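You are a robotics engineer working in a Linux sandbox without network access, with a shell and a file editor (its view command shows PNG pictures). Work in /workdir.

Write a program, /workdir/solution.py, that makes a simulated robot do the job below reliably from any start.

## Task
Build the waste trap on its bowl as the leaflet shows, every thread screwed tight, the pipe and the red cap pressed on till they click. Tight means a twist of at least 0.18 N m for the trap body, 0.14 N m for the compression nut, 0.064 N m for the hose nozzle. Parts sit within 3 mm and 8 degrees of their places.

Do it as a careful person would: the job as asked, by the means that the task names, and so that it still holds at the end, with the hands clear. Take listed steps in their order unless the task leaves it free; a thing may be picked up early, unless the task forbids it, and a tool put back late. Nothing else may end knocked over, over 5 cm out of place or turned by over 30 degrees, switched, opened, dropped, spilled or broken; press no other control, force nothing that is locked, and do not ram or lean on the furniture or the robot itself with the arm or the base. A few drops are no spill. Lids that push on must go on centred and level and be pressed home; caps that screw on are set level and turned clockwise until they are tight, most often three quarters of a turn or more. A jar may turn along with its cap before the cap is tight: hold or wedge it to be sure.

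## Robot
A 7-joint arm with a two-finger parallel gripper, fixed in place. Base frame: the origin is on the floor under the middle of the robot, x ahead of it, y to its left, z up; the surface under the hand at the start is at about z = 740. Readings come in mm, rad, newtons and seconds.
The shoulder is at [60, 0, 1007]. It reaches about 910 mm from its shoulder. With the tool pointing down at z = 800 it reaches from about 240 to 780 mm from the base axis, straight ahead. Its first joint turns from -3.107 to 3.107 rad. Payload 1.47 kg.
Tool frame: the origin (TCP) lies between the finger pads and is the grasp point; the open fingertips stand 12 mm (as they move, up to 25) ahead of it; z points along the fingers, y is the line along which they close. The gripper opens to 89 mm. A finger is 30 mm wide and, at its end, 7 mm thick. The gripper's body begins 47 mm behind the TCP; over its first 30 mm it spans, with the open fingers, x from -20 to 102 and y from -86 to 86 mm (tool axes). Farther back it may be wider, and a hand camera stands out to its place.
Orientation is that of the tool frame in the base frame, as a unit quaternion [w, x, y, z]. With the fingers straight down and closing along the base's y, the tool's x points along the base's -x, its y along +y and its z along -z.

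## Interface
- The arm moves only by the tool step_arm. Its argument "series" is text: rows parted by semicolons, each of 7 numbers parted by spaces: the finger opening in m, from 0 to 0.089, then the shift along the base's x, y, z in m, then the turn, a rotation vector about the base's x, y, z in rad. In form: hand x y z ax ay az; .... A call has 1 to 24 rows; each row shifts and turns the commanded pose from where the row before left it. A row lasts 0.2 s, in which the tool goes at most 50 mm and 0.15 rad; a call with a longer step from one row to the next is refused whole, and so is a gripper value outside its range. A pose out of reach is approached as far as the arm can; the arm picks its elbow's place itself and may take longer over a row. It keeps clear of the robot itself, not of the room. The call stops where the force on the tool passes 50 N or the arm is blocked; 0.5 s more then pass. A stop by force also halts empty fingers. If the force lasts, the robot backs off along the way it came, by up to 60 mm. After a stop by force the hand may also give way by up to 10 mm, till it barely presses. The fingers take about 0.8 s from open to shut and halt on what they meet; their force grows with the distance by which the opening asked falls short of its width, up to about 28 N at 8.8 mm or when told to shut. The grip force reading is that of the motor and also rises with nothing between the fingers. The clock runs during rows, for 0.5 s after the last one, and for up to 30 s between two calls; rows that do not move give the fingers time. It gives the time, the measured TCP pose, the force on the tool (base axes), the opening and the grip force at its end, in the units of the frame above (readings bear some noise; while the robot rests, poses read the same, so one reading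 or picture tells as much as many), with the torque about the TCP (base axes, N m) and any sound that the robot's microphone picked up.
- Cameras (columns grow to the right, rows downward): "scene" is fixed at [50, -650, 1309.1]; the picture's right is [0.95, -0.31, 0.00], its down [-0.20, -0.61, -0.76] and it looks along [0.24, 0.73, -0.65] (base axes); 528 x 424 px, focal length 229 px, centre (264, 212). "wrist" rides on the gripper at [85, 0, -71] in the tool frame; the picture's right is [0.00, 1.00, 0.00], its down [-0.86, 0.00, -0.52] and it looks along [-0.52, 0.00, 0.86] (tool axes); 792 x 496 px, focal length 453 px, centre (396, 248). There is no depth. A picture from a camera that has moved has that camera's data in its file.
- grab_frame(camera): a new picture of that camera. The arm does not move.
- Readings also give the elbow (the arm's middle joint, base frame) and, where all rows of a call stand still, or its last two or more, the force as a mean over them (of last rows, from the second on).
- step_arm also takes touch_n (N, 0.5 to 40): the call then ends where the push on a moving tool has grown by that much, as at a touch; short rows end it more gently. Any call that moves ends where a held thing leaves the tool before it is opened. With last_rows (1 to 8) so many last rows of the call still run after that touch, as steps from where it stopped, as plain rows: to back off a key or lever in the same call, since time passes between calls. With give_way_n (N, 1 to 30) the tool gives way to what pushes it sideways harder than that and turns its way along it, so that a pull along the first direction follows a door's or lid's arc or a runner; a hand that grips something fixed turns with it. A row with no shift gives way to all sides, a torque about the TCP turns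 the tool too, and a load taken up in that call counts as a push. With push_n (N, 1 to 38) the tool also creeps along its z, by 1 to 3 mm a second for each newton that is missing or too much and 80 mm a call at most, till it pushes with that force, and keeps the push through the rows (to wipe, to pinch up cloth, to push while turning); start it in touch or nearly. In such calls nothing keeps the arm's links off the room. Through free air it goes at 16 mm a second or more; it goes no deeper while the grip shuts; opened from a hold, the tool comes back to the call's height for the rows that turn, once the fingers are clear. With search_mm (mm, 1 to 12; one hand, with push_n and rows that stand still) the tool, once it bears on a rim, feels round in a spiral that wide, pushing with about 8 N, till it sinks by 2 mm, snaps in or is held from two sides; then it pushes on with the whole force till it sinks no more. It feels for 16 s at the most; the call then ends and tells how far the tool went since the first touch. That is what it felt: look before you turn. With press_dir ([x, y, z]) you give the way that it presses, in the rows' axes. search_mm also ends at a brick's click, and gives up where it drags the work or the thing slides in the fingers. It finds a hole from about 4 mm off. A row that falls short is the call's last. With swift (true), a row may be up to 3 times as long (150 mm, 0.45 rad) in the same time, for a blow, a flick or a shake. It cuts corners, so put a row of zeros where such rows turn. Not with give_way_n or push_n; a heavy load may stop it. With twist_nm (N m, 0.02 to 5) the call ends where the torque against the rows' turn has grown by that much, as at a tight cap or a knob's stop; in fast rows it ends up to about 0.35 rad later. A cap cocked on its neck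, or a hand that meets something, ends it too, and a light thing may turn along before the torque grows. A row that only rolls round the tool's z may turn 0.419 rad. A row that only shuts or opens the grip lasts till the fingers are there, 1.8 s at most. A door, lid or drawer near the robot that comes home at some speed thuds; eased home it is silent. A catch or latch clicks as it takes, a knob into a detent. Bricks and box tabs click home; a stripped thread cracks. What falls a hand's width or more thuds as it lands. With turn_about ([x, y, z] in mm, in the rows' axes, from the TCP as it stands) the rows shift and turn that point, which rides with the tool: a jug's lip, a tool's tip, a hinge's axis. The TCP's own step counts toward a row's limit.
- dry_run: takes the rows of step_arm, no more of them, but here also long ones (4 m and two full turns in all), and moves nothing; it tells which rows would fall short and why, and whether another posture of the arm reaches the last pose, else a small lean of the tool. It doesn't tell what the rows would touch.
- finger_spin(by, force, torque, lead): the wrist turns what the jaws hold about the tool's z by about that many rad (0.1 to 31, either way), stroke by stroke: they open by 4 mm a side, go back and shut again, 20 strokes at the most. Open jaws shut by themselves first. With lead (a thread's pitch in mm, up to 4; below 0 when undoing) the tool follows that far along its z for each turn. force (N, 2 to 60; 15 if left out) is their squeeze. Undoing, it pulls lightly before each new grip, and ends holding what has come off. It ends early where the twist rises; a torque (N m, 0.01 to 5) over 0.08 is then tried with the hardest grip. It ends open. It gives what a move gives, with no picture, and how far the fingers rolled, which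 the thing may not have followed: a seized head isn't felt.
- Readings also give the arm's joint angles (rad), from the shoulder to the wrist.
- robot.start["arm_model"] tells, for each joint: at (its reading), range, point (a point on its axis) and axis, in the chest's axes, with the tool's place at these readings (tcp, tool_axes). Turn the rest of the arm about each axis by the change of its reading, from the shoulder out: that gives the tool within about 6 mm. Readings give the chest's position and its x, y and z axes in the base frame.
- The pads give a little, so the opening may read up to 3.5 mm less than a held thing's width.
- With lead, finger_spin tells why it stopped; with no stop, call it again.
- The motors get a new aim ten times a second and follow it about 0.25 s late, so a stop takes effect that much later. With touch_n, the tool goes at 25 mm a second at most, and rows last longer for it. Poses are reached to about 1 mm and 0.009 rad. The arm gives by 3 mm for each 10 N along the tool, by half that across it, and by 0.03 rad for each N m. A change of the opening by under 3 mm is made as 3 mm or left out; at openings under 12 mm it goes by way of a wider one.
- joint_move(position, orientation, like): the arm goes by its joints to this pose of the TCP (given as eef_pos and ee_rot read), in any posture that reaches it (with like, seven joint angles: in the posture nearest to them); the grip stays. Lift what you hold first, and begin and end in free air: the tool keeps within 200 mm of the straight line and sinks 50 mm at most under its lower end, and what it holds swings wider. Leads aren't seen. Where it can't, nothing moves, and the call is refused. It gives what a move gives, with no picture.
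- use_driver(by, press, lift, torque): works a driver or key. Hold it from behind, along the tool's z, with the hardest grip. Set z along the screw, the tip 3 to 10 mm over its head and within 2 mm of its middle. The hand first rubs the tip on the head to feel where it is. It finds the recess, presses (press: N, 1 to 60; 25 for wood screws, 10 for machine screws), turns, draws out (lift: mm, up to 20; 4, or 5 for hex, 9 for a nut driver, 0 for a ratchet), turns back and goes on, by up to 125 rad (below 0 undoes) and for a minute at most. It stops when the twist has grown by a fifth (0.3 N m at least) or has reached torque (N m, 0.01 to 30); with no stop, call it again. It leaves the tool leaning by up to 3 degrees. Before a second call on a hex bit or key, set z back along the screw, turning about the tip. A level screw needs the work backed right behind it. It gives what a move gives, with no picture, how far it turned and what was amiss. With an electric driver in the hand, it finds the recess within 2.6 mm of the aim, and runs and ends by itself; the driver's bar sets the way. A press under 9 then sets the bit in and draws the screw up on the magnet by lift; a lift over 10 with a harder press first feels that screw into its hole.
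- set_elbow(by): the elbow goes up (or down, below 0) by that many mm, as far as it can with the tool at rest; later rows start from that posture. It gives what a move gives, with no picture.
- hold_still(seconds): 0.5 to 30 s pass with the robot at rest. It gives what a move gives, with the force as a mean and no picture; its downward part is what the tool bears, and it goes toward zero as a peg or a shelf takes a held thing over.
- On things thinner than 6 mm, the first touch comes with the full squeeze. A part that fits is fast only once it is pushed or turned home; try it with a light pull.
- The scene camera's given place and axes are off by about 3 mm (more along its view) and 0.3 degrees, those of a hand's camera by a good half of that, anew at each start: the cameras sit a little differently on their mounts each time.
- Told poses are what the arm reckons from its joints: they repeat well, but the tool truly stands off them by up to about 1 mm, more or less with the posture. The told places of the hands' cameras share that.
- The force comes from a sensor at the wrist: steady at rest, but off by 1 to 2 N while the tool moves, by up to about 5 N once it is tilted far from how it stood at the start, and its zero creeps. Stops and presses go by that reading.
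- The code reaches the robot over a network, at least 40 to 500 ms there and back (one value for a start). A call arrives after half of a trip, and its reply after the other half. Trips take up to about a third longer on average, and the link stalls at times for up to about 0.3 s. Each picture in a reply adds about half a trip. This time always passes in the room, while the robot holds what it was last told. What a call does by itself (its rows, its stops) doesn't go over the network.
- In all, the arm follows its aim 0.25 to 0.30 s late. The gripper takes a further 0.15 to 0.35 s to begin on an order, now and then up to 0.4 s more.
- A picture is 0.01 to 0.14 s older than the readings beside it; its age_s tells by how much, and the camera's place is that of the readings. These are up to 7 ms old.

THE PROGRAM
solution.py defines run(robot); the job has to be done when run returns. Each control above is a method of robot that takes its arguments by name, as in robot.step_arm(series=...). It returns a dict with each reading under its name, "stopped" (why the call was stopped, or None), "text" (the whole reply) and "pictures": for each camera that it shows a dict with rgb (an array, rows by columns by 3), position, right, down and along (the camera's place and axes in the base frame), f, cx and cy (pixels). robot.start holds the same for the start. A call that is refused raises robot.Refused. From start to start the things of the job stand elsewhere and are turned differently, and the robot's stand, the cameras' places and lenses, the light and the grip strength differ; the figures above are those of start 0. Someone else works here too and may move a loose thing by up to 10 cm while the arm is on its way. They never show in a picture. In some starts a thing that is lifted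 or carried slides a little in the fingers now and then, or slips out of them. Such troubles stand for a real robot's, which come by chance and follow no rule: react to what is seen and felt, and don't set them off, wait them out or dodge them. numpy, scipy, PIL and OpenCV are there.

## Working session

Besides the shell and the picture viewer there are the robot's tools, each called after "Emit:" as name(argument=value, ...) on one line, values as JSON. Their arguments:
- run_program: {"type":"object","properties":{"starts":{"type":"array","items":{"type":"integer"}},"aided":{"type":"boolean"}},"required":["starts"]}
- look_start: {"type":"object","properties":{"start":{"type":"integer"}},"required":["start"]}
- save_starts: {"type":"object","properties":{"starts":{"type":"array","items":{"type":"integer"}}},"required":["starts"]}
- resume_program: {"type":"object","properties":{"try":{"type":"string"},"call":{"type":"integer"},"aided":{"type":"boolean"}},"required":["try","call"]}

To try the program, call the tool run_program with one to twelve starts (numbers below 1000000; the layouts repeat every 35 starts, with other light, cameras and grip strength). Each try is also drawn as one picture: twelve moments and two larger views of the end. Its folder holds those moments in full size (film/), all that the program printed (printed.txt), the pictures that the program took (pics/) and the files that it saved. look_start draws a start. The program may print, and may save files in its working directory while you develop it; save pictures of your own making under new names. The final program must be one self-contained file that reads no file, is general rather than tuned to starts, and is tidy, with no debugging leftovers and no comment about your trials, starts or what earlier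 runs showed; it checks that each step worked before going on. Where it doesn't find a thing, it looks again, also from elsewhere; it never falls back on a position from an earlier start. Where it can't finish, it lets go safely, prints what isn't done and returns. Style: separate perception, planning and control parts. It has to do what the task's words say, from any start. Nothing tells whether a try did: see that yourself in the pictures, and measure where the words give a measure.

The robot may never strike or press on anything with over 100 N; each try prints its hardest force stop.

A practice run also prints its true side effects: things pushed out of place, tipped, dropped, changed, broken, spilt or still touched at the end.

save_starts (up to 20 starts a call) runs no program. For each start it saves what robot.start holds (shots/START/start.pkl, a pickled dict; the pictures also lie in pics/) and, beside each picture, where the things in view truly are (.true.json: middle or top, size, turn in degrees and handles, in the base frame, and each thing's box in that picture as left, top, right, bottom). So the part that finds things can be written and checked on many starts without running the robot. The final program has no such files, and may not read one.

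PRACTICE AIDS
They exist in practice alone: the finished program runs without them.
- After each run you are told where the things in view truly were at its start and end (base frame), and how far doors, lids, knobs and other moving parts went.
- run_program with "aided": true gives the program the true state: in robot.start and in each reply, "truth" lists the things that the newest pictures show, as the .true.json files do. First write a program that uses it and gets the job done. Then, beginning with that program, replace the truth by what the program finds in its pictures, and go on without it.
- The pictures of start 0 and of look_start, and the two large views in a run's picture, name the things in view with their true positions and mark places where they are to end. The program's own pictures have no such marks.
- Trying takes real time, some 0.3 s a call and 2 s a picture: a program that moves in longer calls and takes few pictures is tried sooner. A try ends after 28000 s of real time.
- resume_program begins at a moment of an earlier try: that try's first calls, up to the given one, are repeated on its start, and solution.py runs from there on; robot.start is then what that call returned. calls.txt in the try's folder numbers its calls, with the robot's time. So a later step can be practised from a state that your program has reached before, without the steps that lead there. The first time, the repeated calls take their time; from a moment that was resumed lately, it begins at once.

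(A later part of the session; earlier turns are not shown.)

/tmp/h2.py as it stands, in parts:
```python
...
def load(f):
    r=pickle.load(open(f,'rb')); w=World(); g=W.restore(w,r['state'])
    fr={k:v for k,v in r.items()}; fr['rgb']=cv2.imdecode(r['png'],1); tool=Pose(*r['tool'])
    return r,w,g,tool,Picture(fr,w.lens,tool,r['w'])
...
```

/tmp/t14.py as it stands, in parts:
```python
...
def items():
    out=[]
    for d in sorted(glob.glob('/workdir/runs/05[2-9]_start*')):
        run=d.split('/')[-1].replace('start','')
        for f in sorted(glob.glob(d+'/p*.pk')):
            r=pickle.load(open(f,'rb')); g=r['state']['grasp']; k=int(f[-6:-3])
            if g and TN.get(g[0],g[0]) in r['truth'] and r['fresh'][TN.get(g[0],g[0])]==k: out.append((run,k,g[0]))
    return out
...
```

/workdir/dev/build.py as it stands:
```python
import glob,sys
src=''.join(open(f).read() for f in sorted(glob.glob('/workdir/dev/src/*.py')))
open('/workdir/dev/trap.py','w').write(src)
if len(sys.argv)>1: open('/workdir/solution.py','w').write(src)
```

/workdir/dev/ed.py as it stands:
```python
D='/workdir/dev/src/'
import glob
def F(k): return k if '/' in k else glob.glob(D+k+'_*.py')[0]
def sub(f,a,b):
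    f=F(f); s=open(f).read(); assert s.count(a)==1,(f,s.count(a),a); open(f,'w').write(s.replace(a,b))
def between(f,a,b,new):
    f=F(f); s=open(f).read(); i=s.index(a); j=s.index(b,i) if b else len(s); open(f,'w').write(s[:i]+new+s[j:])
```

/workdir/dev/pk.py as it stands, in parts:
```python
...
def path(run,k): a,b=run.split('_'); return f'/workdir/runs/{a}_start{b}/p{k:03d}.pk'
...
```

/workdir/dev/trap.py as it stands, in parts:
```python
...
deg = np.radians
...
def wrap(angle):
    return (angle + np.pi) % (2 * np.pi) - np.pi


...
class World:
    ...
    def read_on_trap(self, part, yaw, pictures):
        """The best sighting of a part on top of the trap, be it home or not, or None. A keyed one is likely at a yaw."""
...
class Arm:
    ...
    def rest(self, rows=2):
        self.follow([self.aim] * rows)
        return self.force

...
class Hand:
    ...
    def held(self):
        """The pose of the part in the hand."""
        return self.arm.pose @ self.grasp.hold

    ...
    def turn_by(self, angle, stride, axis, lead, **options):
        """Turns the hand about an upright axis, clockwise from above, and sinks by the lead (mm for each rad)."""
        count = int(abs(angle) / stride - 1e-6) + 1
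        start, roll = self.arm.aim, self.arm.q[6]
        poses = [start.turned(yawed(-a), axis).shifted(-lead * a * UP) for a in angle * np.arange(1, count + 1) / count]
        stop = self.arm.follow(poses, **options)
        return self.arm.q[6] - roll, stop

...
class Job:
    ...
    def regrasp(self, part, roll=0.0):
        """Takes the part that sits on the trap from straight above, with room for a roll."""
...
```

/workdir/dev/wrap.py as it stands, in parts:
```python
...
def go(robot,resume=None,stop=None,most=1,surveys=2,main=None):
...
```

```bash
cd /workdir && cat dev/src/40_plan.py
```

```text
@dataclass
class Grasp:
    part: Part
    hold: Pose          # the part in the tool frame
    width: float        # the opening at which the pads meet it
    opening: float      # the opening to come and go with

    @property
    def by_wall(self):
        return self.part.by_wall(self.width)

    def tool(self, pose):
        return pose @ self.hold.inverse()


@dataclass
class Transfer:
    grasp: Grasp
    rest: Pose = None   # where the part is set down on the table; None if it goes onto the trap


def lowest_corner(R, offsets, width):
    """The height of the fingers' lowest corner over the point that they hold, which lies at offsets from their tips."""
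    return -offsets @ R[2] - 15 * abs(R[2, 0]) - (width / 2 + 11) * abs(R[2, 1])


def between_pads(offsets, points, margin):
    """How many of some points lie between the pads, for each offset of their origin from the fingertips."""
    x, _, z = np.moveaxis(offsets[:, None] + points, -1, 0)
    return np.sum((np.abs(x) < 15 + margin) & (z < margin) & (z > -34), 1)


def pinches(part, pose, outward, tilts=None, aslant=True):
    """Ways to grip a rigid part across its axis: tool poses, widths and costs.

    With tilts, the part is to be set down on the table at one of them; without, it is to go onto the trap.
    The hand is then to stand upright, unless it may be aslant.
    """
    across = np.cross(UP, pose.axis if abs(pose.axis[2]) < 0.99 else outward)
    across = unit(across - pose.axis * (across @ pose.axis))
    frames = np.column_stack([np.cross(across, pose.axis), across, pose.axis]) @ yawed(deg(np.arange(0, 360, 15)))
    drums, floor = part.shape.pieces[0].drums, pose.apply(part.shape.cloud(6))[:, 2].min()
    widest, slants = drums[:, 0].max(), deg(np.arange(-70, 71, 10) if aslant else [0])
    drums = drums[drums[:, 2] - drums[:, 1] > 9] if tilts else drums[drums[:, 0] == part.grip[0]]
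    offsets = np.array(list(itertools.product(np.arange(-12, 12.1, 1.5), [0], -np.arange(1.5, 25, 1.5))))
    found = []
    for (radius, low, high), tilt, slant in itertools.product(drums, tilts or [0], slants):
        held, lying, count = pitched(slant - tilt) @ DOWN, abs(np.sin(tilt)) > 0.5, (high - low) // 25 + 1
        wider = np.array([[side * np.sqrt(r ** 2 - radius ** 2), 0, z] for r, a, b in part.shape.pieces[0].drums if r > radius + 0.3
                          for side in (-1, 0, 1) for z in np.linspace(a, b, 6)]).reshape(-1, 3)
        turns = frames @ held
        turns = turns[(turns[:, 2, 2] < -0.3) & (np.abs(turns[:, 2, 1]) < 0.55)]
        turns = turns[np.abs(turns[:, :, 1] @ pose.R[:, 0]) > 0.9] if part.keyed and lying else turns
        for site in low + (high - low) * (np.arange(count) + 0.5) / count:
            contact = between_pads(offsets, np.outer(np.arange(low + 0.5, high) - site, held[2]), -0.7)
            free = between_pads(offsets, (wider - site * UP) @ held, 1.5) == 0
            costs = np.where(free & (contact >= 6), 0.06 * np.maximum(14 - contact, 0), np.inf) + slant ** 2 * (1 if tilts else 2)
            costs += 0.01 * np.abs(offsets[:, 0]) + 0.004 * np.abs(offsets[:, 2] + 9) + 0.004 * abs(site - part.shape.height / 2)
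            if tilts:
                under = widest if lying else part.shape.height - site if tilt else site
                drop = np.maximum(-under - lowest_corner(pitched(slant) @ DOWN, offsets, 0), 0)
                costs += np.where(drop < (0.4 * MOST_DROP if lying else MOST_DROP), 0.05 * drop, np.inf) + 0.01 * (widest - radius)
            centre = pose.p + site * pose.axis
            for R in turns:
                clear = centre[2] + lowest_corner(R, offsets, 2 * radius) > floor + 1.4
                left = np.where(clear, costs + angle_between(R[:, 2], -UP) ** 2, np.inf)
                for _ in range(5):
                    if np.isfinite(left.min()):
                        offset = offsets[left.argmin()]
                        found.append((centre - R @ (offset + fingertip(2 * radius) * UP), R, 2 * radius, left.min()))
                        left[np.linalg.norm(offsets - offset, axis=1) < 4] = np.inf
    p, R, widths, costs = map(np.array, zip(*found)) if found else np.zeros((4, 0))
    return Pose(p, R), widths, costs


def level_pinches(centre, across, width, banks=(0,)):
    """Ways to grip something with the fingers side by side, or banked to one side, and the hand at any slant."""
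    across = unit(across * [1, 1, 0])
    frame = np.column_stack([np.cross(across, UP), across, UP])
    banks, slants, flips, depths = (a.ravel() for a in np.meshgrid(banks, deg(np.arange(-60, 61, 10)), (0, np.pi), (-4, 2, 8)))
    turns = frame @ turn(np.outer(banks, X)) @ pitched(slants) @ DOWN @ yawed(flips)
    tools = Pose(centre - turns[:, :, 2] * (fingertip(width) - depths)[:, None], turns)
    return tools, np.full(len(tools), width), slants ** 2 + banks ** 2 - 0.03 * depths


def fetching_pinches(part, pose):
    """Yields ways to grip a lying part that serve only to fetch it nearer: by its two ends, or by its side branch."""
    if part.shape.height < 75:
        yield level_pinches(pose.p + pose.axis * part.shape.height / 2, pose.axis, part.shape.height)
    if part.keyed:
        piece = part.shape.pieces[-1]
        (radius, low, high), branch = max(piece.drums, key=lambda drum: drum[0]), pose @ piece.frame
        yield level_pinches(branch.p + branch.axis * (low + high) / 2, np.cross(UP, branch.axis), 2 * radius,
                            deg(np.arange(-30, 31, 10)))


def all_round(pose, tools):
    """Tool poses given in a ring's frame, repeated at every turn about its axis."""
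    return Pose.stack([pose @ Pose(R=yawed(yaw)) @ tool for tool in tools for yaw in deg(np.arange(0, 360, 15))])


def ring_grips(part, pose):
    """Ways to take a ring: by its wall with one finger inside it, or across if it is stiff enough while on its peg."""
    if part.grip and on_peg(pose):
        width = 2 * part.grip[0]
        tools = all_round(pose, [Pose((part.grip[1] + fingertip(width)) * UP, DOWN)])
        return tools, np.full(len(tools), width), np.zeros(len(tools))
    inner, outer = part.wall
    chord = np.sqrt(inner ** 2 - 15 ** 2)       # where the inner pad's corners meet the wall
    width, tools, costs = outer - chord, [], []
    ways = [(part.lean, BOSS + 0.6)] if on_peg(pose) else itertools.product(deg([0, 11, 22]), (0.6, 1.6, 2.6))
    for lean, height in ways:
        R = turn(-lean * X) @ DOWN
        tip = np.array([0, chord + 0.4, height]) - R @ [0, 0.85 - width / 2, fingertip(width)]
        tools += [Pose(tip, R), Pose(tip, R @ yawed(np.pi))]
        costs.append(0.5 * lean + 0.3 * height)
    tools = all_round(pose, tools)
    return tools, np.full(len(tools), width), np.repeat(costs, len(tools) // len(costs))


def on_peg(pose):
    return abs(pose.p[2] - TABLE - PEG) < 2.5 and pose.tilt < deg(8)


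def resting_turn(grasp, tilts):
    """The rotation of a held part, but for its yaw, that has its axis at one of some tilts and the hand most upright."""
    hold = grasp.hold
    R = pitched(min(wrap(np.array(tilts) + np.arctan2(hold.axis[0], -hold.axis[2])), key=abs)) @ DOWN @ hold.R
    return swing(R[:, 2], UP) @ R if grasp.part.ring else R


class Relief:
    """The heights of things on a grid over the table, each widened by two cells."""

    CELL, COUNT = 9.0, 280

    def __init__(self, things):
        heights = np.full((self.COUNT, self.COUNT), TABLE)
        for shape, pose in things:
            points = pose.apply(shape.cloud(6))
            np.maximum.at(heights, self.cells(points), points[:, 2])
        self.heights = ndimage.maximum_filter(heights, 5)

    def cells(self, points):
        return tuple(np.moveaxis(np.clip(points[..., :2] / self.CELL + self.COUNT / 2, 0, self.COUNT - 1).astype(int), -1, 0))

    def under(self, points):
        return self.heights[self.cells(points)]


MOST_DROP = 10.0        # how far over the table a part may be let go when the fingers reach lower than it
WALL_SQUEEZE = 5.5      # how much narrower than a ring's wall the fingers are told to shut
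WALL_SLACK = 5.5        # how much wider than a ring's wall the fingers come
SLACKS = (14, 4), (8, 1)    # how much wider than a rigid part they come, and the room they need then
STANDOFF = 50.0         # how far from a grasp the hand stops to look
HOVER = 22.0            # how far over the trap a part waits while both are measured
EASY_REACH = 800.0      # how far from the shoulder, seen from above, a part can still be gripped in many ways
HEADROOM = 20.0         # how far over other things a part is carried
PITFALLS = {SPOUT: INLET, PLUG: INLET, GASKET: SPOUT}      # parts that would be lost in another, or caught round it, if they fell on it


class Planner:
    """Chooses views, routes, grasps and resting places that the arm can reach without touching anything."""

    def __init__(self, chain, world):
        self.chain, self.world = chain, world
        self.failed = []        # tool poses from which a grip or a look went wrong
        self.overrun = deg(5)   # how far past the yaw at which it was set on the trap body comes tight

    def outward(self, point):
        return heading(bearing(point - self.chain.shoulder))

    # ---- reach and clearance

    def reach(self, tools, then=()):
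        """Postures for tool poses and what each costs; infinite where they, or the poses that follow, fail."""
        q, reached = self.chain.solve(tools)
        points = self.chain.forward(q)[1]
        room = self.arm_room(q)
        for later in then:
            later_q, later_reached = self.chain.solve(later, q, rounds=12)
            reached, room = reached & later_reached, np.minimum(room, self.arm_room(later_q))
        for failed in self.failed:
            reached &= (np.linalg.norm(tools.p - failed.p, axis=1) > 70) | (np.einsum('nij,ij->n', tools.R, failed.R) < 2.85)
        strain = 0.02 * q[:, 6] ** 2 + 0.1 * q[:, 4] ** 2 + 0.5 * np.maximum(0.3 - np.abs(q[:, 5]), 0)
        strain += 5 * np.maximum(self.chain.stretch(points) - 0.95, 0) + 0.01 * np.maximum(25 - room, 0)
        return q, np.where(reached & (np.abs(q[:, 6]) < 2.75) & (room > 0), strain, np.inf)

    def arm_room(self, q):
        """The room round the forearm and the wrist, whose housing stands out along the sixth axis."""
        _, joints, axes = self.chain.forward(q)
        shares = np.linspace(0, 1, 6)[:, None]
        lines = [(joints[:, 3], joints[:, 4]), (joints[:, 4] - 40 * axes[:, 5], joints[:, 4] + 40 * axes[:, 5])]
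        points = np.concatenate([a[:, None] * (1 - shares) + b[:, None] * shares for a, b in lines], 1)
        return np.minimum(clearance(points, self.world.obstacles(), 120.0) - 78, points[..., 2].min(1) - TABLE - 68)

    def hand_room(self, tools, opening, but=None, extra=()):
        """The room round the hand: to the table and the slabs under it, and to all else."""
        world, things = self.world, self.world.obstacles(but) + list(extra)
        digits, palm = tools.apply(fingers(round(opening)).cloud(6)), tools.apply(PALM.cloud(14))
        below = [np.minimum(clearance(points, world.slabs(), 15.0), points[..., 2].min(1) - TABLE) for points in (digits, palm)]
        return np.minimum(below[0], below[1] - 8), np.minimum(clearance(digits, things, 25.0), clearance(palm, things, 30.0) - 5)

    # ---- routes

    @staticmethod
    def bulk(opening, grasp):
        """Points all over the hand and what it holds, in the tool frame."""
        load = [grasp.hold.apply(grasp.part.shape.cloud(8))] if grasp else []
        return np.vstack([fingers(round(opening)).cloud(10), PALM.cloud(20), *load])

    def raised(self, q, height, opening, grasp, back=0.0):
        """A posture over the given one with everything above a height, drawn in as far as reach demands."""
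        tool = self.chain.forward(q)[0][0].backed(back)
        rise = max(height - tool.apply(self.bulk(opening, grasp))[:, 2].min(), 0)
        if rise + back < 3:
            return q
        options = tool.shifted(rise * UP - np.outer([0, 30, -40, 60, -80, 100, 150], self.outward(tool.p)))
        postures, reached = self.chain.solve(options, q)
        return postures[reached.argmax()] if reached.any() else None

    def legs(self, start, goal):
        """Postures that split a joint move till the tool neither sags nor strays far from the straight line."""
        points = self.chain.forward(np.linspace(start, goal, 9))[0].p
        sag = points[[0, -1], 2].min() - points[:, 2].min()
        if sag < 25 and np.linalg.norm(points - np.linspace(points[0], points[-1], 9), axis=1).max() < 120:
            return [goal]
        return self.legs(start, (start + goal) / 2) + self.legs((start + goal) / 2, goal)

    def route(self, start, goal, opening, grasp):
        """Postures that lead from one posture to another over everything on the table, or None."""
        def routes():
            if flat_distance(*self.chain.forward([start, goal])[0].p) < 45:
                yield [goal]
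            for extra, back in itertools.product((0, 60, 120, 200, 280), (0, 80)):
                vias = [self.raised(q, self.world.top() + 30 + extra, opening, grasp, back) for q in (start, goal)]
                if all(via is not None for via in vias):
                    yield [via for via, q in zip(vias, (start, goal)) if via is not q] + [goal]

        for route in routes():
            ends = list(zip([start] + route, route))
            postures = np.concatenate([np.linspace(a, b, 4 + int(np.abs(b - a).max() / 0.06)) for a, b in ends])
            path = self.chain.forward(postures)[0]
            room = np.minimum(*self.hand_room(path, opening))
            if grasp:
                load = (path @ grasp.hold).apply(grasp.part.shape.cloud(8))
                room = np.minimum(room, clearance(load, self.world.obstacles() + self.world.slabs()))
            arm_room = self.arm_room(postures)
            if room.min() > min(6, room[0] - 2, room[-1] - 2) and arm_room.min() > min(-10, arm_room[0] - 5):
                return [posture for a, b in ends for posture in self.legs(a, b)]
        return None

    def way_out(self, tool, opening, grasp):
        """A short shift that takes the hand, and what it holds, to where it has more room, both round it and over it."""
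        shifts = np.vstack([25 * UP, *(rise * UP + 50 * heading(deg(np.arange(0, 360, 30))) for rise in (30, 10))])
        bulk, things = tool.apply(self.bulk(opening, grasp)), self.world.obstacles(grasp and grasp.part)
        along = [clearance(bulk + share * shifts[:, None], things, 20.0) for share in (0.15, 0.3, 0.6, 1)]
        over = [clearance(bulk + shifts[:, None] + rise * UP, things, 20.0) for rise in (25, 50, 75, 100)]
        merit = 4 * np.minimum(np.min(along, 0), 3) + along[-1] + np.mean(over, 0) + 0.1 * shifts[:, 2]
        return shifts[np.argmax(merit - self.reach(tool.shifted(shifts))[1])]

    def low_way(self, start, start_q, goal, goal_q, grasp):
        """Tool poses that carry a part low over everything, well inside the table's edges and past its pitfall, or None."""
< truncated lines 266-334 >
...slack, margin):
        """For each tool pose, what gripping the part there costs; infinite if it can't be done."""
        cost = self.reach(tools.backed(STANDOFF), (tools, tools.shifted(40 * UP)))[1]
        for width in np.unique(widths):
            for opening, back, own in ((width, 0, -0.3), (width + slack, 0, 1.5), (width + slack, 18, 1.5),
                                       (width + slack, STANDOFF, 4)):
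                some = np.flatnonzero((widths == width) & np.isfinite(cost))
                if not len(some):
                    break
                at = tools[some].backed(back)
                points = at.apply(np.vstack([fingers(round(opening + 1)).cloud(6), PALM.cloud(14)]))
                if part.ring and on_peg(pose):
                    good = clearance(points, self.world.covers(part), 10.0) > margin
                elif part.ring:
                    below, beside = self.hand_room(at, opening, part)
                    good = (below > -1) & (beside > -0.5)
                    cost[some] += 0.05 * (np.maximum(8 - beside, 0) + np.maximum(4 - below, 0))
                else:
                    good = clearance(points, [(part.shape, pose)], 5.0) > own
                    below, beside = self.hand_room(at[good], opening, part)
                    good[good] = (below > 1.2) & (beside > margin)
                cost[some[~good]] = np.inf
        return cost

    def grasps(self, part, pose, tools, widths, costs):
        """Yields sound grasps out of those given, the cheap ones and those with more room first."""
        order = np.argsort(costs)
        for slack, margin in [(WALL_SLACK, 1.5)] if part.by_wall(widths.max(initial=0)) else SLACKS:
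            seen = set()
            for first in range(0, len(order), 100):
                some = np.array([k for k in order[first:first + 100] if tools.R[k].round(2).tobytes() not in seen])
                if not len(some):
                    continue
                total = costs[some] + self.sound_grasps(part, pose, tools[some], widths[some], slack, margin)
                for k in some[np.argsort(total)][:np.isfinite(total).sum()]:
                    if tools.R[k].round(2).tobytes() not in seen:
                        seen.add(tools.R[k].round(2).tobytes())
                        yield Grasp(part, tools[k].inverse() @ pose, widths[k], widths[k] + slack)

    def over_seat(self, grasp):
        """The best pose in which to set a held part on the trap, at its seat's height, or None.

        The camera has to have the trap in view. The pipe may go in at another yaw, since it can be turned afterwards.
        """
        part, seat = grasp.part, self.world.seat(grasp.part)
        _, down, along = CAMERA.local(grasp.hold.apply(-(HOVER + 10) * UP))
        if abs(down) > 0.5 * along:
            return None
        yaws = np.array([part.lead_in + self.overrun]) if part is TRAP else deg(np.arange(-180, 180, 15))
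        poses = seat @ Pose(np.zeros((len(yaws), 3)), yawed(yaws))
        tools = grasp.tool(poses)
        cost = self.reach(tools.shifted((part.mouth + HOVER) * UP), [tools])[1]
        room = self.hand_room(tools.shifted((part.mouth + 7 if part.ring else 3 * part.clicks) * UP), grasp.opening, part)[1]
        cost += np.where(room > (-10 if grasp.by_wall else 0.5), 0.03 * np.maximum(10 - room, 0), np.inf)
        cost += (0.2 * (yaws != 0) + 0.05 * np.abs(yaws)) * part.keyed
        return poses[cost.argmin()] if np.isfinite(cost.min()) else None

    def from_above(self, part, opening, pose, height, roll=0.0, across=None):
        """The best tool pose straight over a part on the trap, with the fingertips at a height over its foot, or None.

        It leaves room to turn the part clockwise by a roll, and has the fingers across a direction if it can.
        """
        tools = Pose(np.tile(pose.p + (height + fingertip(opening)) * UP, (24, 1)), yawed(deg(np.arange(0, 360, 15))) @ DOWN)
        own = [(Shape(*part.shape.pieces[1:]), pose)] if part.keyed else []
        room = np.minimum(self.hand_room(tools, opening, part, own)[1], 12)
        q, cost = self.reach(tools.backed(STANDOFF), [tools])
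        cost += 0.05 * (room.max() - room) + np.where(np.abs(q[:, 6] + roll) < 2.75, 0, np.inf)
        cost += 0 if across is None else 0.5 * (tools.R[:, :, 0] @ across) ** 2
        for share in (1 / 3, 2 / 3, 1):
            cost += 0.1 * (12 - clearance(Pose(tools.p, yawed(-share * roll) @ tools.R).apply(PALM.cloud(14)), self.world.leaflet, 12.0))
        return tools[cost.argmin()] if np.isfinite(cost.min()) else None

    def above_floor(self, grasp, pose):
        """A part's pose, raised as far as the fingers need to stay off the table."""
        below = self.hand_room(Pose.stack([grasp.tool(pose)]), grasp.opening, grasp.part)[0][0]
        return pose if grasp.part.ring else pose.shifted(max(1.2 - below, 0) * UP)

    def free_roll(self, tool, q, grasp, limit):
        """The range of the last joint over which the hand can turn without touching anything."""
        rolls = np.linspace(-limit, limit, 59)
        tools = Pose(np.tile(tool.p - grasp.part.thread * UP, (len(rolls), 1)), yawed(q[6] - rolls) @ tool.R)
        palms = tools.apply(PALM.cloud(14))
        barred = rolls[clearance(palms, self.world.obstacles(grasp.part)) < 12]
        return max([-limit, *barred[barred < q[6]] + 0.1]), min([limit, *barred[barred > q[6]] - 0.1])

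    def rate_places(self, part, points):
        """How good places are to grip a part at (roomy, easy to reach, far from edges), and whether it can be set down there."""
        world, inside = self.world, inside_by(self.world.outline, points)
        level = np.minimum(inside - 25, world.from_slab_edges(points))
        room = clearance(points[:, None] + np.outer([10, 40, 80], UP), world.obstacles(part), 200.0)
        merit = np.minimum(room, 120) + np.minimum(level, part.shape.radius + 30)
        merit += 0.3 * (np.minimum(inside, 180) + np.minimum(flat_distance(points, world.stand.p), 230))
        need = np.minimum(part.shape.radius + 15, 45)
        return merit - 0.25 * np.abs(flat_distance(points, self.chain.shoulder) - 510), (level > need - 10) & (room > need)

    def spots(self, part, origin):
        """Places to set a part down; first the good ones that are near an origin and the trap."""
        radii, angles = (a.ravel() for a in np.meshgrid(np.arange(380, 641, 20), deg(np.arange(-70, 131, 2))))
        points = self.chain.shoulder * [1, 1, 0] + radii[:, None] * heading(angles)
        points[:, 2] = self.world.floor(points)
        merit, fit = self.rate_places(part, points)
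        merit = np.where(fit, merit - 0.06 * (flat_distance(points, self.world.stand.p) + flat_distance(points, origin)), -np.inf)
        found = []
        while np.isfinite(merit.max()) and len(found) < 12:
            found.append(points[merit.argmax()])
            merit[flat_distance(points, found[-1]) < 40] = -np.inf
        return np.array(found).reshape(-1, 3)

    def resting_place(self, grasp, R, spots):
        """The best pose in which to set a held part down, at some yaw of a rotation, or None."""
        world, shape = self.world, grasp.part.shape
        R = yawed(deg(np.arange(0, 360, 20))) @ R
        ranks, R = np.repeat(np.arange(len(spots)), len(R)), np.tile(R, (len(spots), 1, 1))
        poses = Pose(spots[ranks] - (R @ shape.middle) * [1, 1, 0] - np.min(R[:, 2] @ shape.cloud(8).T, 1)[:, None] * UP, R)
        points = poses.apply(shape.cloud(8))
        feet = points[:, points[0, :, 2] < points[0, :, 2].min() + SLAB + 1] if len(points) else points
        good = np.all((world.floor(feet) == spots[ranks, 2:]) & (world.from_slab_edges(feet) > 4), 1)
        good &= clearance(points, world.obstacles(grasp.part), 10.0) > 8
        if not good.any():
            return None
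        poses, tools = poses[good], grasp.tool(poses[good])
        cost = self.reach(tools.shifted(30 * UP), (tools, tools.backed(STANDOFF)))[1]
        cost += 0.03 * ranks[good] + 0.6 * np.sum(poses.axis * self.outward(poses.p), 1)
        for k in np.argsort(cost)[:np.isfinite(cost).sum()]:
            drop = max(world.floor(poses.p[k]) - tools[k].apply(fingers(round(grasp.opening)).cloud(6))[:, 2].min(), 0)
            below, beside = self.hand_room(tools[[k]].shifted(drop * UP), grasp.opening, grasp.part)
            if beside > 8 and below > -1 and drop < MOST_DROP + 1:
                return poses[k]
        return None

    def approachable(self, grasp, pose, start):
        """Whether a route leads from a posture to the standoff of a grasp."""
        q = self.chain.solve(Pose.stack([grasp.tool(pose).backed(STANDOFF)]))[0][0]
        return self.route(start, q, grasp.opening, None) is not None

    def way_up(self, grasp, pose):
        """The shift by which to take a part up: along its peg, aslant out from under the trap, or else straight up."""
        part, tool = grasp.part, grasp.tool(pose)
        if part is INLET and pose.tilt < deg(20):
            return 40 * pose.axis
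        bulk, points = tool.apply(self.bulk(grasp.width, grasp)), pose.apply(part.shape.cloud(8))
        if np.min(points[:, 2] - self.world.floor(points)) > 4 or clearance(bulk + 25 * UP, self.world.tower()) > 12:
            return 25 * UP
        return self.way_out(tool, grasp.width, grasp)

    def goes_low(self, grasp, pose, rest):
        """Whether a part can be carried to a resting place without being raised high."""
        ends = Pose.stack([grasp.tool(pose).shifted(self.way_up(grasp, pose)), grasp.tool(rest).shifted(30 * UP)])
        q = self.chain.solve(ends)[0]
        return self.low_way(ends[0], q[0], ends[1], q[1], grasp) is not None

    def transfer(self, part, pose, start):
        """What to do next with a loose part: onto the trap if that can be done, else a step toward it. None if neither."""
        spots, high = self.spots(part, pose.p), []
        spots = spots[flat_distance(spots, pose.p) > 30] if pose.tilt < deg(10) else spots
        for grasp, R in self.moves(part, pose):
            end = self.over_seat(grasp) if R is None else self.resting_place(grasp, R, spots)
            if end is not None and self.approachable(grasp, pose, start):
                if R is None or self.goes_low(grasp, pose, end):
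                    return Transfer(grasp, None if R is None else end)
                high.append(Transfer(grasp, end))
                if len(high) == 12:
                    break
        return high[0] if high else None

    def moves(self, part, pose):
        """Yields grasps, each with the rotation in which to set the part down, or None to take it to the trap.

        The best is to take it there with the hand upright, if need be after standing it up. Then come taking it
        there aslant, laying it on its side, and merely fetching it nearer.
        """
        def moved(tilts, aslant):
            ways = ring_grips(part, pose) if part.ring else pinches(part, pose, self.outward(pose.p), tilts, aslant)
            for grasp in itertools.islice(self.grasps(part, pose, *ways), 40):
                yield grasp, tilts and resting_turn(grasp, tilts)

        if part is not INLET:
            yield from moved(None, False)
            yield from moved([0], True)
        if part.aslant:
            yield from moved(None, True)
        if not part.ring:
            yield from moved([part.laid, -part.laid], True)
            yield from moved([np.pi], True) if pose.axis[2] < -0.9 else ()
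            for ways in fetching_pinches(part, pose) if abs(pose.axis[2]) < 0.3 else ():
                yield from ((grasp, pose.R) for grasp in self.grasps(part, pose, *ways))

    # ---- shoves

    def slides(self, part, pose):
        """Shifts by which a part can slide over the table or down off a slab, the one to the best place first."""
        world, points, things = self.world, pose.apply(part.shape.cloud(6)), self.world.obstacles(part)
        if np.min(points[:, 2] - world.floor(points)) > 4:
            return []
        shifts = np.concatenate([length * heading(deg(np.arange(0, 360, 20))) for length in (35, 60, 85)])
        swept = np.concatenate([points + share * shifts[:, None] for share in np.linspace(0.1, 1, 10)], 1)
        free = clearance(swept, things) > min(clearance(points, things), 2) - 1
        free &= np.min(swept[..., 2] - world.floor(swept.reshape(-1, 3)).reshape(swept.shape[:2]), 1) > -5
        places = np.append(pose.apply(part.shape.middle)[:2], points[:, 2].min()) + np.vstack([shifts, np.zeros(3)])
        merit = self.rate_places(part, places)[0] - 3 * np.maximum(flat_distance(places, self.chain.shoulder) - EASY_REACH, 0)
        free &= (merit[:-1] > merit[-1] + 5) & (inside_by(world.outline, places[:-1]) > 40)
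        return shifts[free][np.argsort(-merit[:-1][free])]

    def shove(self, part, pose, start):
        """How to slide a part that can't be gripped where it lies: a pose for the shut fingers, and their shift. None if there is none.

        The fingertips go down to the floor behind it or inside a ring; failing that, they only just hook over its rim.
        """
        points = pose.apply(part.shape.cloud(4))
        foot = np.append(pose.apply(part.shape.middle)[:2], points[:, 2].min())
        yaws, slants, leads = (a.ravel() for a in np.meshgrid(deg(np.arange(0, 360, 30)), deg([0, 15, -15, 30, -30, 40, -40, 50, -50]),
                                                              np.arange(-part.shape.radius - 20, 20, 4)))
        for height, shift in itertools.product((1, 11), self.slides(part, pose)):
            way, turns = unit(shift), yawed(bearing(shift) + yaws) @ pitched(slants) @ DOWN
            corners = np.outer(-15 * np.sign(turns[:, 2, 0].round(2)), X) + fingertip(0) * UP
            tools = Pose(foot + height * UP + np.outer(leads, way) - np.einsum('nij,nj->ni', turns, corners), turns)
            gaps = [fingers(0).distance(at.inverse().apply(points)).min(1) for at in (tools, tools.backed(8), tools.shifted(7 * way))]
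            some = np.flatnonzero((gaps[0] > 2.5) & (gaps[1] > 2.5) & (gaps[2] < 0))
            if not len(some):
                continue
            tools = tools[some]
            stations = [tools, tools.backed(18), tools.shifted(shift / 2), tools.shifted(shift), tools.shifted(shift).backed(STANDOFF)]
            q, cost = self.reach(tools.backed(STANDOFF), stations)
            cost += slants[some] ** 2 + 0.5 * np.abs(np.cos(yaws[some])) * (leads[some] < -10)
            for at in stations:
                below, beside = self.hand_room(at, 0, part)
                cost += np.where((below > 0) & (beside > 1), 0.03 * np.maximum(8 - beside, 0), np.inf)
            for k in np.argsort(cost)[:min(np.isfinite(cost).sum(), 3)]:
                if self.route(start, q[k], 0, None) is not None:
                    return tools[k], shift
        return None
```

```bash
cd /workdir && cat > /tmp/by.py <<'E'
import glob,re,pickle
W=lambda a:(a+180)%360-180
for d in sorted(glob.glob('/workdir/runs/07[2689]_start*')):
    L=[l for l in open(d+'/log.txt') if l.startswith('==')]; part=''; o=[]
    for i,l in enumerate(L):
        if '========' in l: part=l
        if 'trap body' in part and 'read_on_trap() -> S' in l:
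            st=next(x for x in L[:i][::-1] if 'track_stand' in x)
            se,stt=map(float,re.findall(r' y(-?[\d.]+)',st)[:2]); be,bt=map(float,re.findall(r' y(-?[\d.]+)',l)[:2])
            o.append(f'est {W(be-90-se):5.1f} true {W(bt-stt):3.0f}')
    r=pickle.load(open(sorted(glob.glob(d+'/p*.pk'))[-1],'rb'))['truth']
    print(d.split('/')[-1],' ; '.join(o),' final',W(r['trap body']['yaw']-r['trap bowl stand']['yaw']))
E
python3 /tmp/by.py
```

```text
072_start233 est   4.5 true   4  final 0.0
072_start280 est   5.6 true   5  final 0.0
072_start281 est   5.5 true   6  final 0.0
072_start282 est   4.9 true   5  final 0.0
072_start283 est   5.3 true   5  final -1.0
072_start284 est   5.3 true   5  final 1.0
072_start285 est   4.9 true   4  final 0.0
072_start286 est  -6.4 true  -6 ; est   6.3 true   7  final 3.0
072_start287 est   5.6 true   6  final 0.0
072_start288 est   5.9 true   6  final 0.0
072_start289 est   5.8 true   6  final 3.0
072_start290 est   4.8 true   5  final -1.0
076_start291 est   5.9 true   6  final 1.0
076_start292 est   5.3 true   5  final 0.0
076_start293 est   1.4 true   2  final -5.0
076_start294 est   4.4 true   5  final 0.0
076_start295 est   5.4 true   4  final -1.0
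076_start296 est   4.4 true   4  final 1.0
076_start297 est   5.3 true   5  final 0.0
076_start298 est   6.8 true   7 ; est   2.0 true   2  final -4.0
076_start299 est   5.7 true   6  final 1.0
076_start303 est   4.5 true   5  final -1.0
076_start312 est   8.7 true   9 ; est   2.6 true   3  final -3.0
076_start314 est   4.9 true   5  final 0.0
078_start332 est   5.7 true   5  final 1.0
078_start333 est   5.5 true   5  final 1.0
078_start334 est   6.2 true   6  final 2.0
078_start335 est   5.2 true   5  final 1.0
078_start336 est   5.1 true   5  final 1.0
078_start337 est   6.4 true   7  final 3.0
078_start338 est   6.4 true   7  final 0.0
078_start339 est   6.3 true   6  final 2.0
078_start340 est   4.7 true   5  final 2.0
078_start341 est   6.7 true   7 ; est   3.1 true   3  final -3.0
078_start342 est -12.0 true -11 ; est   4.8 true   4  final 0.0
078_start343 est   4.9 true   4  final 1.0
079_start342 est   4.1 true   5  final 0.0
079_start344 est   4.9 true   5  final 0.0
079_start345 est   5.1 true   5  final 0.0
079_start346 est   4.4 true   4  final -1.0
079_start347 est   4.7 true   5  final 1.0
079_start348 est   4.8 true   5  final 0.0
079_start349 est   7.1 true   7 ; est   1.8 true   1  final -3.0
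079_start350 est   6.2 true   6  final 0.0
079_start351 est   5.6 true   6  final 0.0
079_start352 est   4.4 true   5  final -1.0
079_start353 est   9.8 true   9 ; est   2.9 true   3  final -4.0
079_start354 est   5.4 true   5  final 0.0
```

```bash
cd /workdir && python3 - <<'E'
import sys; sys.path.insert(0,'dev')
from ed import sub
sub('15','lead_in=deg(2)','lead_in=deg(5)')
sub('40','self.overrun = deg(5) ','self.overrun = deg(2) ')
sub('60','deg(4.5 if part.thread else 7)','deg(4 if part.thread else 7)')
E
python3 dev/build.py; grep -n "lead_in\|overrun" dev/src/*; cat /tmp/rs.sh
python3 - <<'E'
import pickle
for k in (2,4,6): print(k,pickle.load(open(f'/workdir/runs/079_start351/ck{k}.pk','rb'))[:2])
E
cat > /tmp/probe.tpl <<'E'
import sys; sys.path.insert(0,'/workdir/dev')
import wrap, numpy as np
from trap import *
def main(job):
    part=PART; w,arm,hand=job.world,job.arm,job.hand
    w.perched[part]=w.built.pop(part)
    job.regrasp(part)
    def row(tag):
        arm.rest(3); f=arm.robot.grab_frame(camera='wrist'); t={x['name']:x['yaw'] for x in f.get('truth',[])}
        print(tag,f'j7 {np.degrees(arm.q[6]):.1f} Tz {arm.torque[2]:.2f}',{k[:9]:v for k,v in t.items() if k in('trap bowl stand','trap body','compression nut','hose nozzle','inlet pipe')})
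    row('zero')
    for i in range(14):
        hand.turn_by(-deg(1.0),0.1,hand.held.p,0); row('undo')
def run(robot): wrap.go(robot,resume='/workdir/runs/079_start351/ckN.pk',main=main)
E
sed 's/PART;/TRAP;/; s/ckN/ck2/' /tmp/probe.tpl > solution.py
```

```text
dev/src/15_kit.py:41:    lead_in: float = 0.0        # how far short of its mark it should come tight, since tightening what goes on it turns it on
dev/src/15_kit.py:69:            keyed=True, lead_in=deg(5), grip=(24.8, 56), thread=9, twist=0.18, firm=0.32)
dev/src/40_plan.py:170:        self.overrun = deg(2)   # how far past the yaw at which it was set on the trap body comes tight
dev/src/40_plan.py:382:        yaws = np.array([part.lead_in + self.overrun]) if part is TRAP else deg(np.arange(-180, 180, 15))
dev/src/60_job.py:320:        if part.keyed and abs(miss.yaw - part.lead_in) > deg(4 if part.thread else 7):
dev/src/60_job.py:322:                self.planner.overrun -= np.clip(miss.yaw - part.lead_in, -deg(6), deg(6)) / 2
#!/bin/bash
# rs.sh run_start pic stop [most]
cat > /workdir/solution.py <<F
import sys; sys.path.insert(0,'/workdir/dev')
import wrap
def run(robot): wrap.go(robot,resume='/workdir/runs/${1%_*}_start${1#*_}/$2.pk',stop='$3',most=${4:-3},surveys=2)
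F
2 (161, 26)
4 (307, 46)
6 (474, 69)
```

Emit:
resume_program(try="079_start351", call=161, aided=true)

```text
start 351: the program crashed; ended at 373 s after 0 calls; force stops 0; side effects: none; picture: runs/080_start351/film.png
truly, at the start (base frame, mm): trap bowl stand middle [403.0, 407.0, 770.0], turned -148.0 degrees; sealing ring middle [222.0, 529.0, 768.0], turned -51.0 degrees; compression washer middle [160.0, 607.0, 769.0], turned -51.0 degrees; flat washer middle [633.0, 172.0, 768.0], turned -35.0 degrees; trap body middle [277.0, 647.0, 787.0], turned -78.0 degrees; compression nut middle [232.0, 737.0, 761.0], turned -51.0 degrees; inlet pipe middle [732.0, 217.0, 764.0], turned 83.0 degrees; hose nozzle middle [599.0, 234.0, 769.0], turned 163.0 degrees; blanking cap middle [618.0, 332.0, 758.0], turned -55.0 degrees; trap parts board middle [246.0, 612.0, 754.0], turned -51.0 degrees
truly, at the end (base frame, mm): trap bowl stand middle [403.0, 407.0, 770.0], turned -149.0 degrees; compression washer middle [160.0, 607.0, 769.0], turned -51.0 degrees; flat washer middle [633.0, 172.0, 768.0], turned -35.0 degrees; trap body middle [411.0, 397.0, 825.0], turned -143.0 degrees; compression nut middle [232.0, 737.0, 761.0], turned -51.0 degrees; inlet pipe middle [732.0, 217.0, 764.0], turned 83.0 degrees; hose nozzle middle [599.0, 234.0, 769.0], turned 163.0 degrees; blanking cap middle [618.0, 332.0, 758.0], turned -55.0 degrees; trap parts board middle [246.0, 612.0, 754.0], turned -51.0 degrees; inlet parts board middle [624.0, 264.0, 759.0], turned -35.0 degrees; trap leaflet middle [636.0, 652.0, 873.0], turned -46.0 degrees
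Traceback (most recent call last):
  File "solution.py", line 14, in run
    def run(robot): wrap.go(robot,resume='/workdir/runs/079_start351/ck2.pk',main=main)
                    ^^^^^^^
AttributeError: 'function' object has no attribute 'go'
```

```bash
cd /workdir && sed -i 's/^import wrap, numpy as np/import wrap as dev, numpy as np/; s/: wrap\.go(/: dev.go(/' /tmp/probe.tpl && sed 's/PART;/TRAP;/; s/ckN/ck2/' /tmp/probe.tpl > solution.py && cat solution.py && ls dev/cand_* && grep -n "lead_in=\|self.overrun =" dev/trap.py
```

```text
import sys; sys.path.insert(0,'/workdir/dev')
import wrap as dev, numpy as np
from trap import *
def main(job):
    part=TRAP; w,arm,hand=job.world,job.arm,job.hand
    w.perched[part]=w.built.pop(part)
    job.regrasp(part)
    def row(tag):
        arm.rest(3); f=arm.robot.grab_frame(camera='wrist'); t={x['name']:x['yaw'] for x in f.get('truth',[])}
        print(tag,f'j7 {np.degrees(arm.q[6]):.1f} Tz {arm.torque[2]:.2f}',{k[:9]:v for k,v in t.items() if k in('trap bowl stand','trap body','compression nut','hose nozzle','inlet pipe')})
    row('zero')
    for i in range(14):
        hand.turn_by(-deg(1.0),0.1,hand.held.p,0); row('undo')
def run(robot): dev.go(robot,resume='/workdir/runs/079_start351/ck2.pk',main=main)
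dev/cand_076.py
dev/cand_077.py
dev/cand_080.py
427:            keyed=True, lead_in=deg(5), grip=(24.8, 56), thread=9, twist=0.18, firm=0.32)
1567:        self.overrun = deg(2)   # how far past the yaw at which it was set on the trap body comes tight
```

Emit:
resume_program(try="079_start351", call=161, aided=true)

```text
start 351: the program ran to its end; ended at 432 s after 53 calls; force stops 0; side effects: st body is still touched; picture: runs/081_start351/film.png
truly, at the start (base frame, mm): trap bowl stand middle [403.0, 407.0, 770.0], turned -148.0 degrees; sealing ring middle [222.0, 529.0, 768.0], turned -51.0 degrees; compression washer middle [160.0, 607.0, 769.0], turned -51.0 degrees; flat washer middle [633.0, 172.0, 768.0], turned -35.0 degrees; trap body middle [277.0, 647.0, 787.0], turned -78.0 degrees; compression nut middle [232.0, 737.0, 761.0], turned -51.0 degrees; inlet pipe middle [732.0, 217.0, 764.0], turned 83.0 degrees; hose nozzle middle [599.0, 234.0, 769.0], turned 163.0 degrees; blanking cap middle [618.0, 332.0, 758.0], turned -55.0 degrees; trap parts board middle [246.0, 612.0, 754.0], turned -51.0 degrees
truly, at the end (base frame, mm): trap bowl stand middle [402.0, 408.0, 770.0], turned -148.0 degrees; compression washer middle [160.0, 607.0, 769.0], turned -51.0 degrees; flat washer middle [633.0, 172.0, 768.0], turned -35.0 degrees; trap body middle [410.0, 398.0, 825.0], turned -139.0 degrees; compression nut middle [232.0, 737.0, 761.0], turned -51.0 degrees; inlet pipe middle [732.0, 217.0, 764.0], turned 83.0 degrees; hose nozzle middle [599.0, 234.0, 769.0], turned 163.0 degrees; blanking cap middle [618.0, 332.0, 758.0], turned -55.0 degrees; trap parts board middle [246.0, 612.0, 754.0], turned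 -51.0 degrees; inlet parts board middle [624.0, 264.0, 759.0], turned -35.0 degrees; trap leaflet middle [636.0, 652.0, 873.0], turned -46.0 degrees
zero j7 -54.0 Tz 0.21 {'trap bowl': -149.0, 'trap body': -143.0, 'compressi': -51.0, 'inlet pip': 83.0, 'hose nozz': 163.0}
undo j7 -54.4 Tz 0.10 {'trap bowl': -149.0, 'trap body': -143.0, 'compressi': -51.0, 'inlet pip': 83.0, 'hose nozz': 163.0}
undo j7 -55.3 Tz 0.07 {'trap bowl': -149.0, 'trap body': -143.0, 'compressi': -51.0, 'inlet pip': 83.0, 'hose nozz': 163.0}
undo j7 -56.2 Tz -0.27 {'trap bowl': -149.0, 'trap body': -143.0, 'compressi': -51.0, 'inlet pip': 83.0, 'hose nozz': 163.0}
undo j7 -57.2 Tz -0.10 {'trap bowl': -149.0, 'trap body': -143.0, 'compressi': -51.0, 'inlet pip': 83.0, 'hose nozz': 163.0}
undo j7 -58.1 Tz -0.21 {'trap bowl': -149.0, 'trap body': -143.0, 'compressi': -51.0, 'inlet pip': 83.0, 'hose nozz': 163.0}
undo j7 -59.5 Tz -0.11 {'trap bowl': -149.0, 'trap body': -143.0, 'compressi': -51.0, 'inlet pip': 83.0, 'hose nozz': 163.0}
undo j7 -60.7 Tz 0.18 {'trap bowl': -149.0, 'trap body': -143.0, 'compressi': -51.0, 'inlet pip': 83.0, 'hose nozz': 163.0}
undo j7 -61.5 Tz -0.10 {'trap bowl': -149.0, 'trap body': -143.0, 'compressi': -51.0, 'inlet pip': 83.0, 'hose nozz': 163.0}
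undo j7 -62.3 Tz -0.12 {'trap bowl': -148.0, 'trap body': -142.0, 'compressi': -51.0, 'inlet pip': 83.0, 'hose nozz': 163.0}
undo j7 -62.9 Tz 0.04 {'trap bowl': -148.0, 'trap body': -142.0, 'compressi': -51.0, 'inlet pip': 83.0, 'hose nozz': 163.0}
undo j7 -64.0 Tz -0.02 {'trap bowl': -148.0, 'trap body': -141.0, 'compressi': -51.0, 'inlet pip': 83.0, 'hose nozz': 163.0}
undo j7 -64.3 Tz -0.06 {'trap bowl': -148.0, 'trap body': -141.0, 'compressi': -51.0, 'inlet pip': 83.0, 'hose nozz': 163.0}
undo j7 -65.8 Tz 0.05 {'trap bowl': -148.0, 'trap body': -139.0, 'compressi': -51.0, 'inlet pip': 83.0, 'hose nozz': 163.0}
undo j7 -66.6 Tz 0.02 {'trap bowl': -148.0, 'trap body': -139.0, 'compressi': -51.0, 'inlet pip': 83.0, 'hose nozz': 163.0}
```

```bash
cd /workdir && cat > /tmp/probe.tpl <<'E'
import sys; sys.path.insert(0,'/workdir/dev')
import wrap as dev, numpy as np
from trap import *
def main(job):
    part=PART; w,arm,hand=job.world,job.arm,job.hand
    w.perched[part]=w.built.pop(part)
    job.regrasp(part)
    def row(tag):
        T=[]
        for i in range(8): arm.rest(1); T.append(arm.torque[2])
        f=arm.robot.grab_frame(camera='wrist'); t={x['name']:x['yaw'] for x in f.get('truth',[])}
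        print(tag,f'hand {np.degrees(arm.pose.yaw):.1f} aim {np.degrees(arm.aim.yaw):.1f} Tz {np.mean(T):.2f}+-{np.std(T):.2f} F {arm.force}',*[f'{k[-5:]} {t.get(k)}' for k in NAMES])
    row('zero')
    for i in range(12):
        hand.turn_by(deg(STEP),0.1,hand.held.p,0); row('on  ')
    for i in range(14):
        hand.turn_by(-deg(STEP),0.1,hand.held.p,0); row('undo')
def run(robot): dev.go(robot,resume='/workdir/runs/079_start351/ckN.pk',main=main)
E
sed "s/PART;/TRAP;/; s/ckN/ck2/; s/STEP/2/; s/NAMES/('trap bowl stand','trap body')/" /tmp/probe.tpl > solution.py; grep "^#" runs/079_start351/log.txt | sed -n '/^#14[0-9] /,/^#15[5-9] /p' | cut -c1-260 | head -16
```

```text
#140 step_14  p=[403.7 407.3 872.8] tl=0.2 j7=-2.69 F=[-0.1  0.5 -0.1] T=[-0.07, -0.01, 0.0] w=58.5/59 ff=0.0 
#141 step_1  p=[403.3 407.7 873. ] tl=0.1 j7=-2.69 F=[-0.4  0.5 -0.1] T=[-0.04, -0.04, 0.01] w=49.6/0 ff=27.5 
#142 step_24 {'twist_nm': 0.32} p=[401.9 407.2 871.3] tl=0.3 j7=0.64 F=[-3.  -3.3  0.7] T=[0.04, -0.08, 0.02] w=49.6/0 ff=28.1 
#143 step_14 {'twist_nm': 0.32} p=[403.1 408.3 870.2] tl=0.2 j7=2.55 F=[-0.8  0.2 -0.2] T=[-0.03, -0.1, -0.31] w=49.6/0 ff=27.6 ['stopped in row 14: the torque grew by the amount asked; the commanded ']
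#144 step_1  p=[403.1 408.4 870.3] tl=0.1 j7=2.55 F=[-0.3 -0.  -0.3] T=[0.02, -0.04, 0.0] w=58.8/59 ff=0.0 
#145 step_1  p=[403.1 408.3 870.2] tl=0.1 j7=2.55 F=[-0.1 -0.1 -0.1] T=[0.03, -0.03, 0.01] w=58.8/59 ff=0.1 
#146 step_9  p=[403.1 407.9 870.1] tl=0.1 j7=-0.52 F=[-0.2  0.  -0.3] T=[0.0, -0.04, 0.0] w=58.8/59 ff=0.1 
#147 step_1  p=[403.  408.  870.2] tl=0.1 j7=-0.52 F=[-0.4  0.2 -0. ] T=[0.08, 0.43, 0.21] w=49.6/0 ff=27.3 
#148 finge {'by': 0.6, 'force': 60, 'torque': 0.207, 'lead': 3.0} p=[402.8 408.1 869.7] tl=0.6 j7=-0.51 F=[-0.3  0.3 -0.1] T=[-0.04, -0.07, 0.01] w=73.4/0 ff=0.1 ['fingers rolled: 0.0', 'strokes: 2', 'stopped: the twist at the wrist rose to the torque asked fo
#149 finge {'by': 0.25, 'force': 60, 'torque': 0.32, 'lead': 3.0} p=[402.9 408.7 869.4] tl=0.3 j7=-0.48 F=[-0.4  0.6 -0.1] T=[-0.08, -0.05, 0.0] w=74.1/73 ff=0.1 ['fingers rolled: 0.017', 'strokes: 2', 'stopped: the twist at the wrist rose to the torque asked 
#150 finge {'by': 0.25, 'force': 60, 'torque': 0.32, 'lead': 3.0} p=[402.9 408.8 869.2] tl=0.3 j7=-0.48 F=[-0.4  0.2  0.1] T=[-0.02, -0.06, 0.01] w=74.1/74 ff=0.1 ['fingers rolled: 0.0', 'strokes: 2', 'stopped: the twist at the wrist rose to the torque asked f
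#151 step_1  p=[402.9 408.8 869.2] tl=0.3 j7=-0.48 F=[-0.4  0.1  0.1] T=[-0.03, -0.06, 0.01] w=63.9/64 ff=0.1 
#152 step_4  p=[403.  408.6 881.3] tl=0.3 j7=-0.48 F=[-0.6  0.3  0. ] T=[-0.04, -0.09, 0.0] w=63.9/64 ff=0.0 
#153 step_2  p=[402.6 408.1 919.5] tl=0.3 j7=-0.48 F=[-0.5  0.1  0.3] T=[0.0, -0.07, -0.01] w=63.9/64 ff=0.2 
#154 step_1  p=[402.7 408.3 919.8] tl=0.3 j7=-0.48 F=[-0.5  0.4  0.2] T=[-0.02, -0.06, -0.01] w=88.7/89 ff=0.1 
#155 joint  p=[427.1 415.9 940.4] tl=11.1 j7=0.00 F=[-0.6  0.3  0. ] T=[-0.03, -0.09, 0.02] w=88.7/89 ff=0.1 
```

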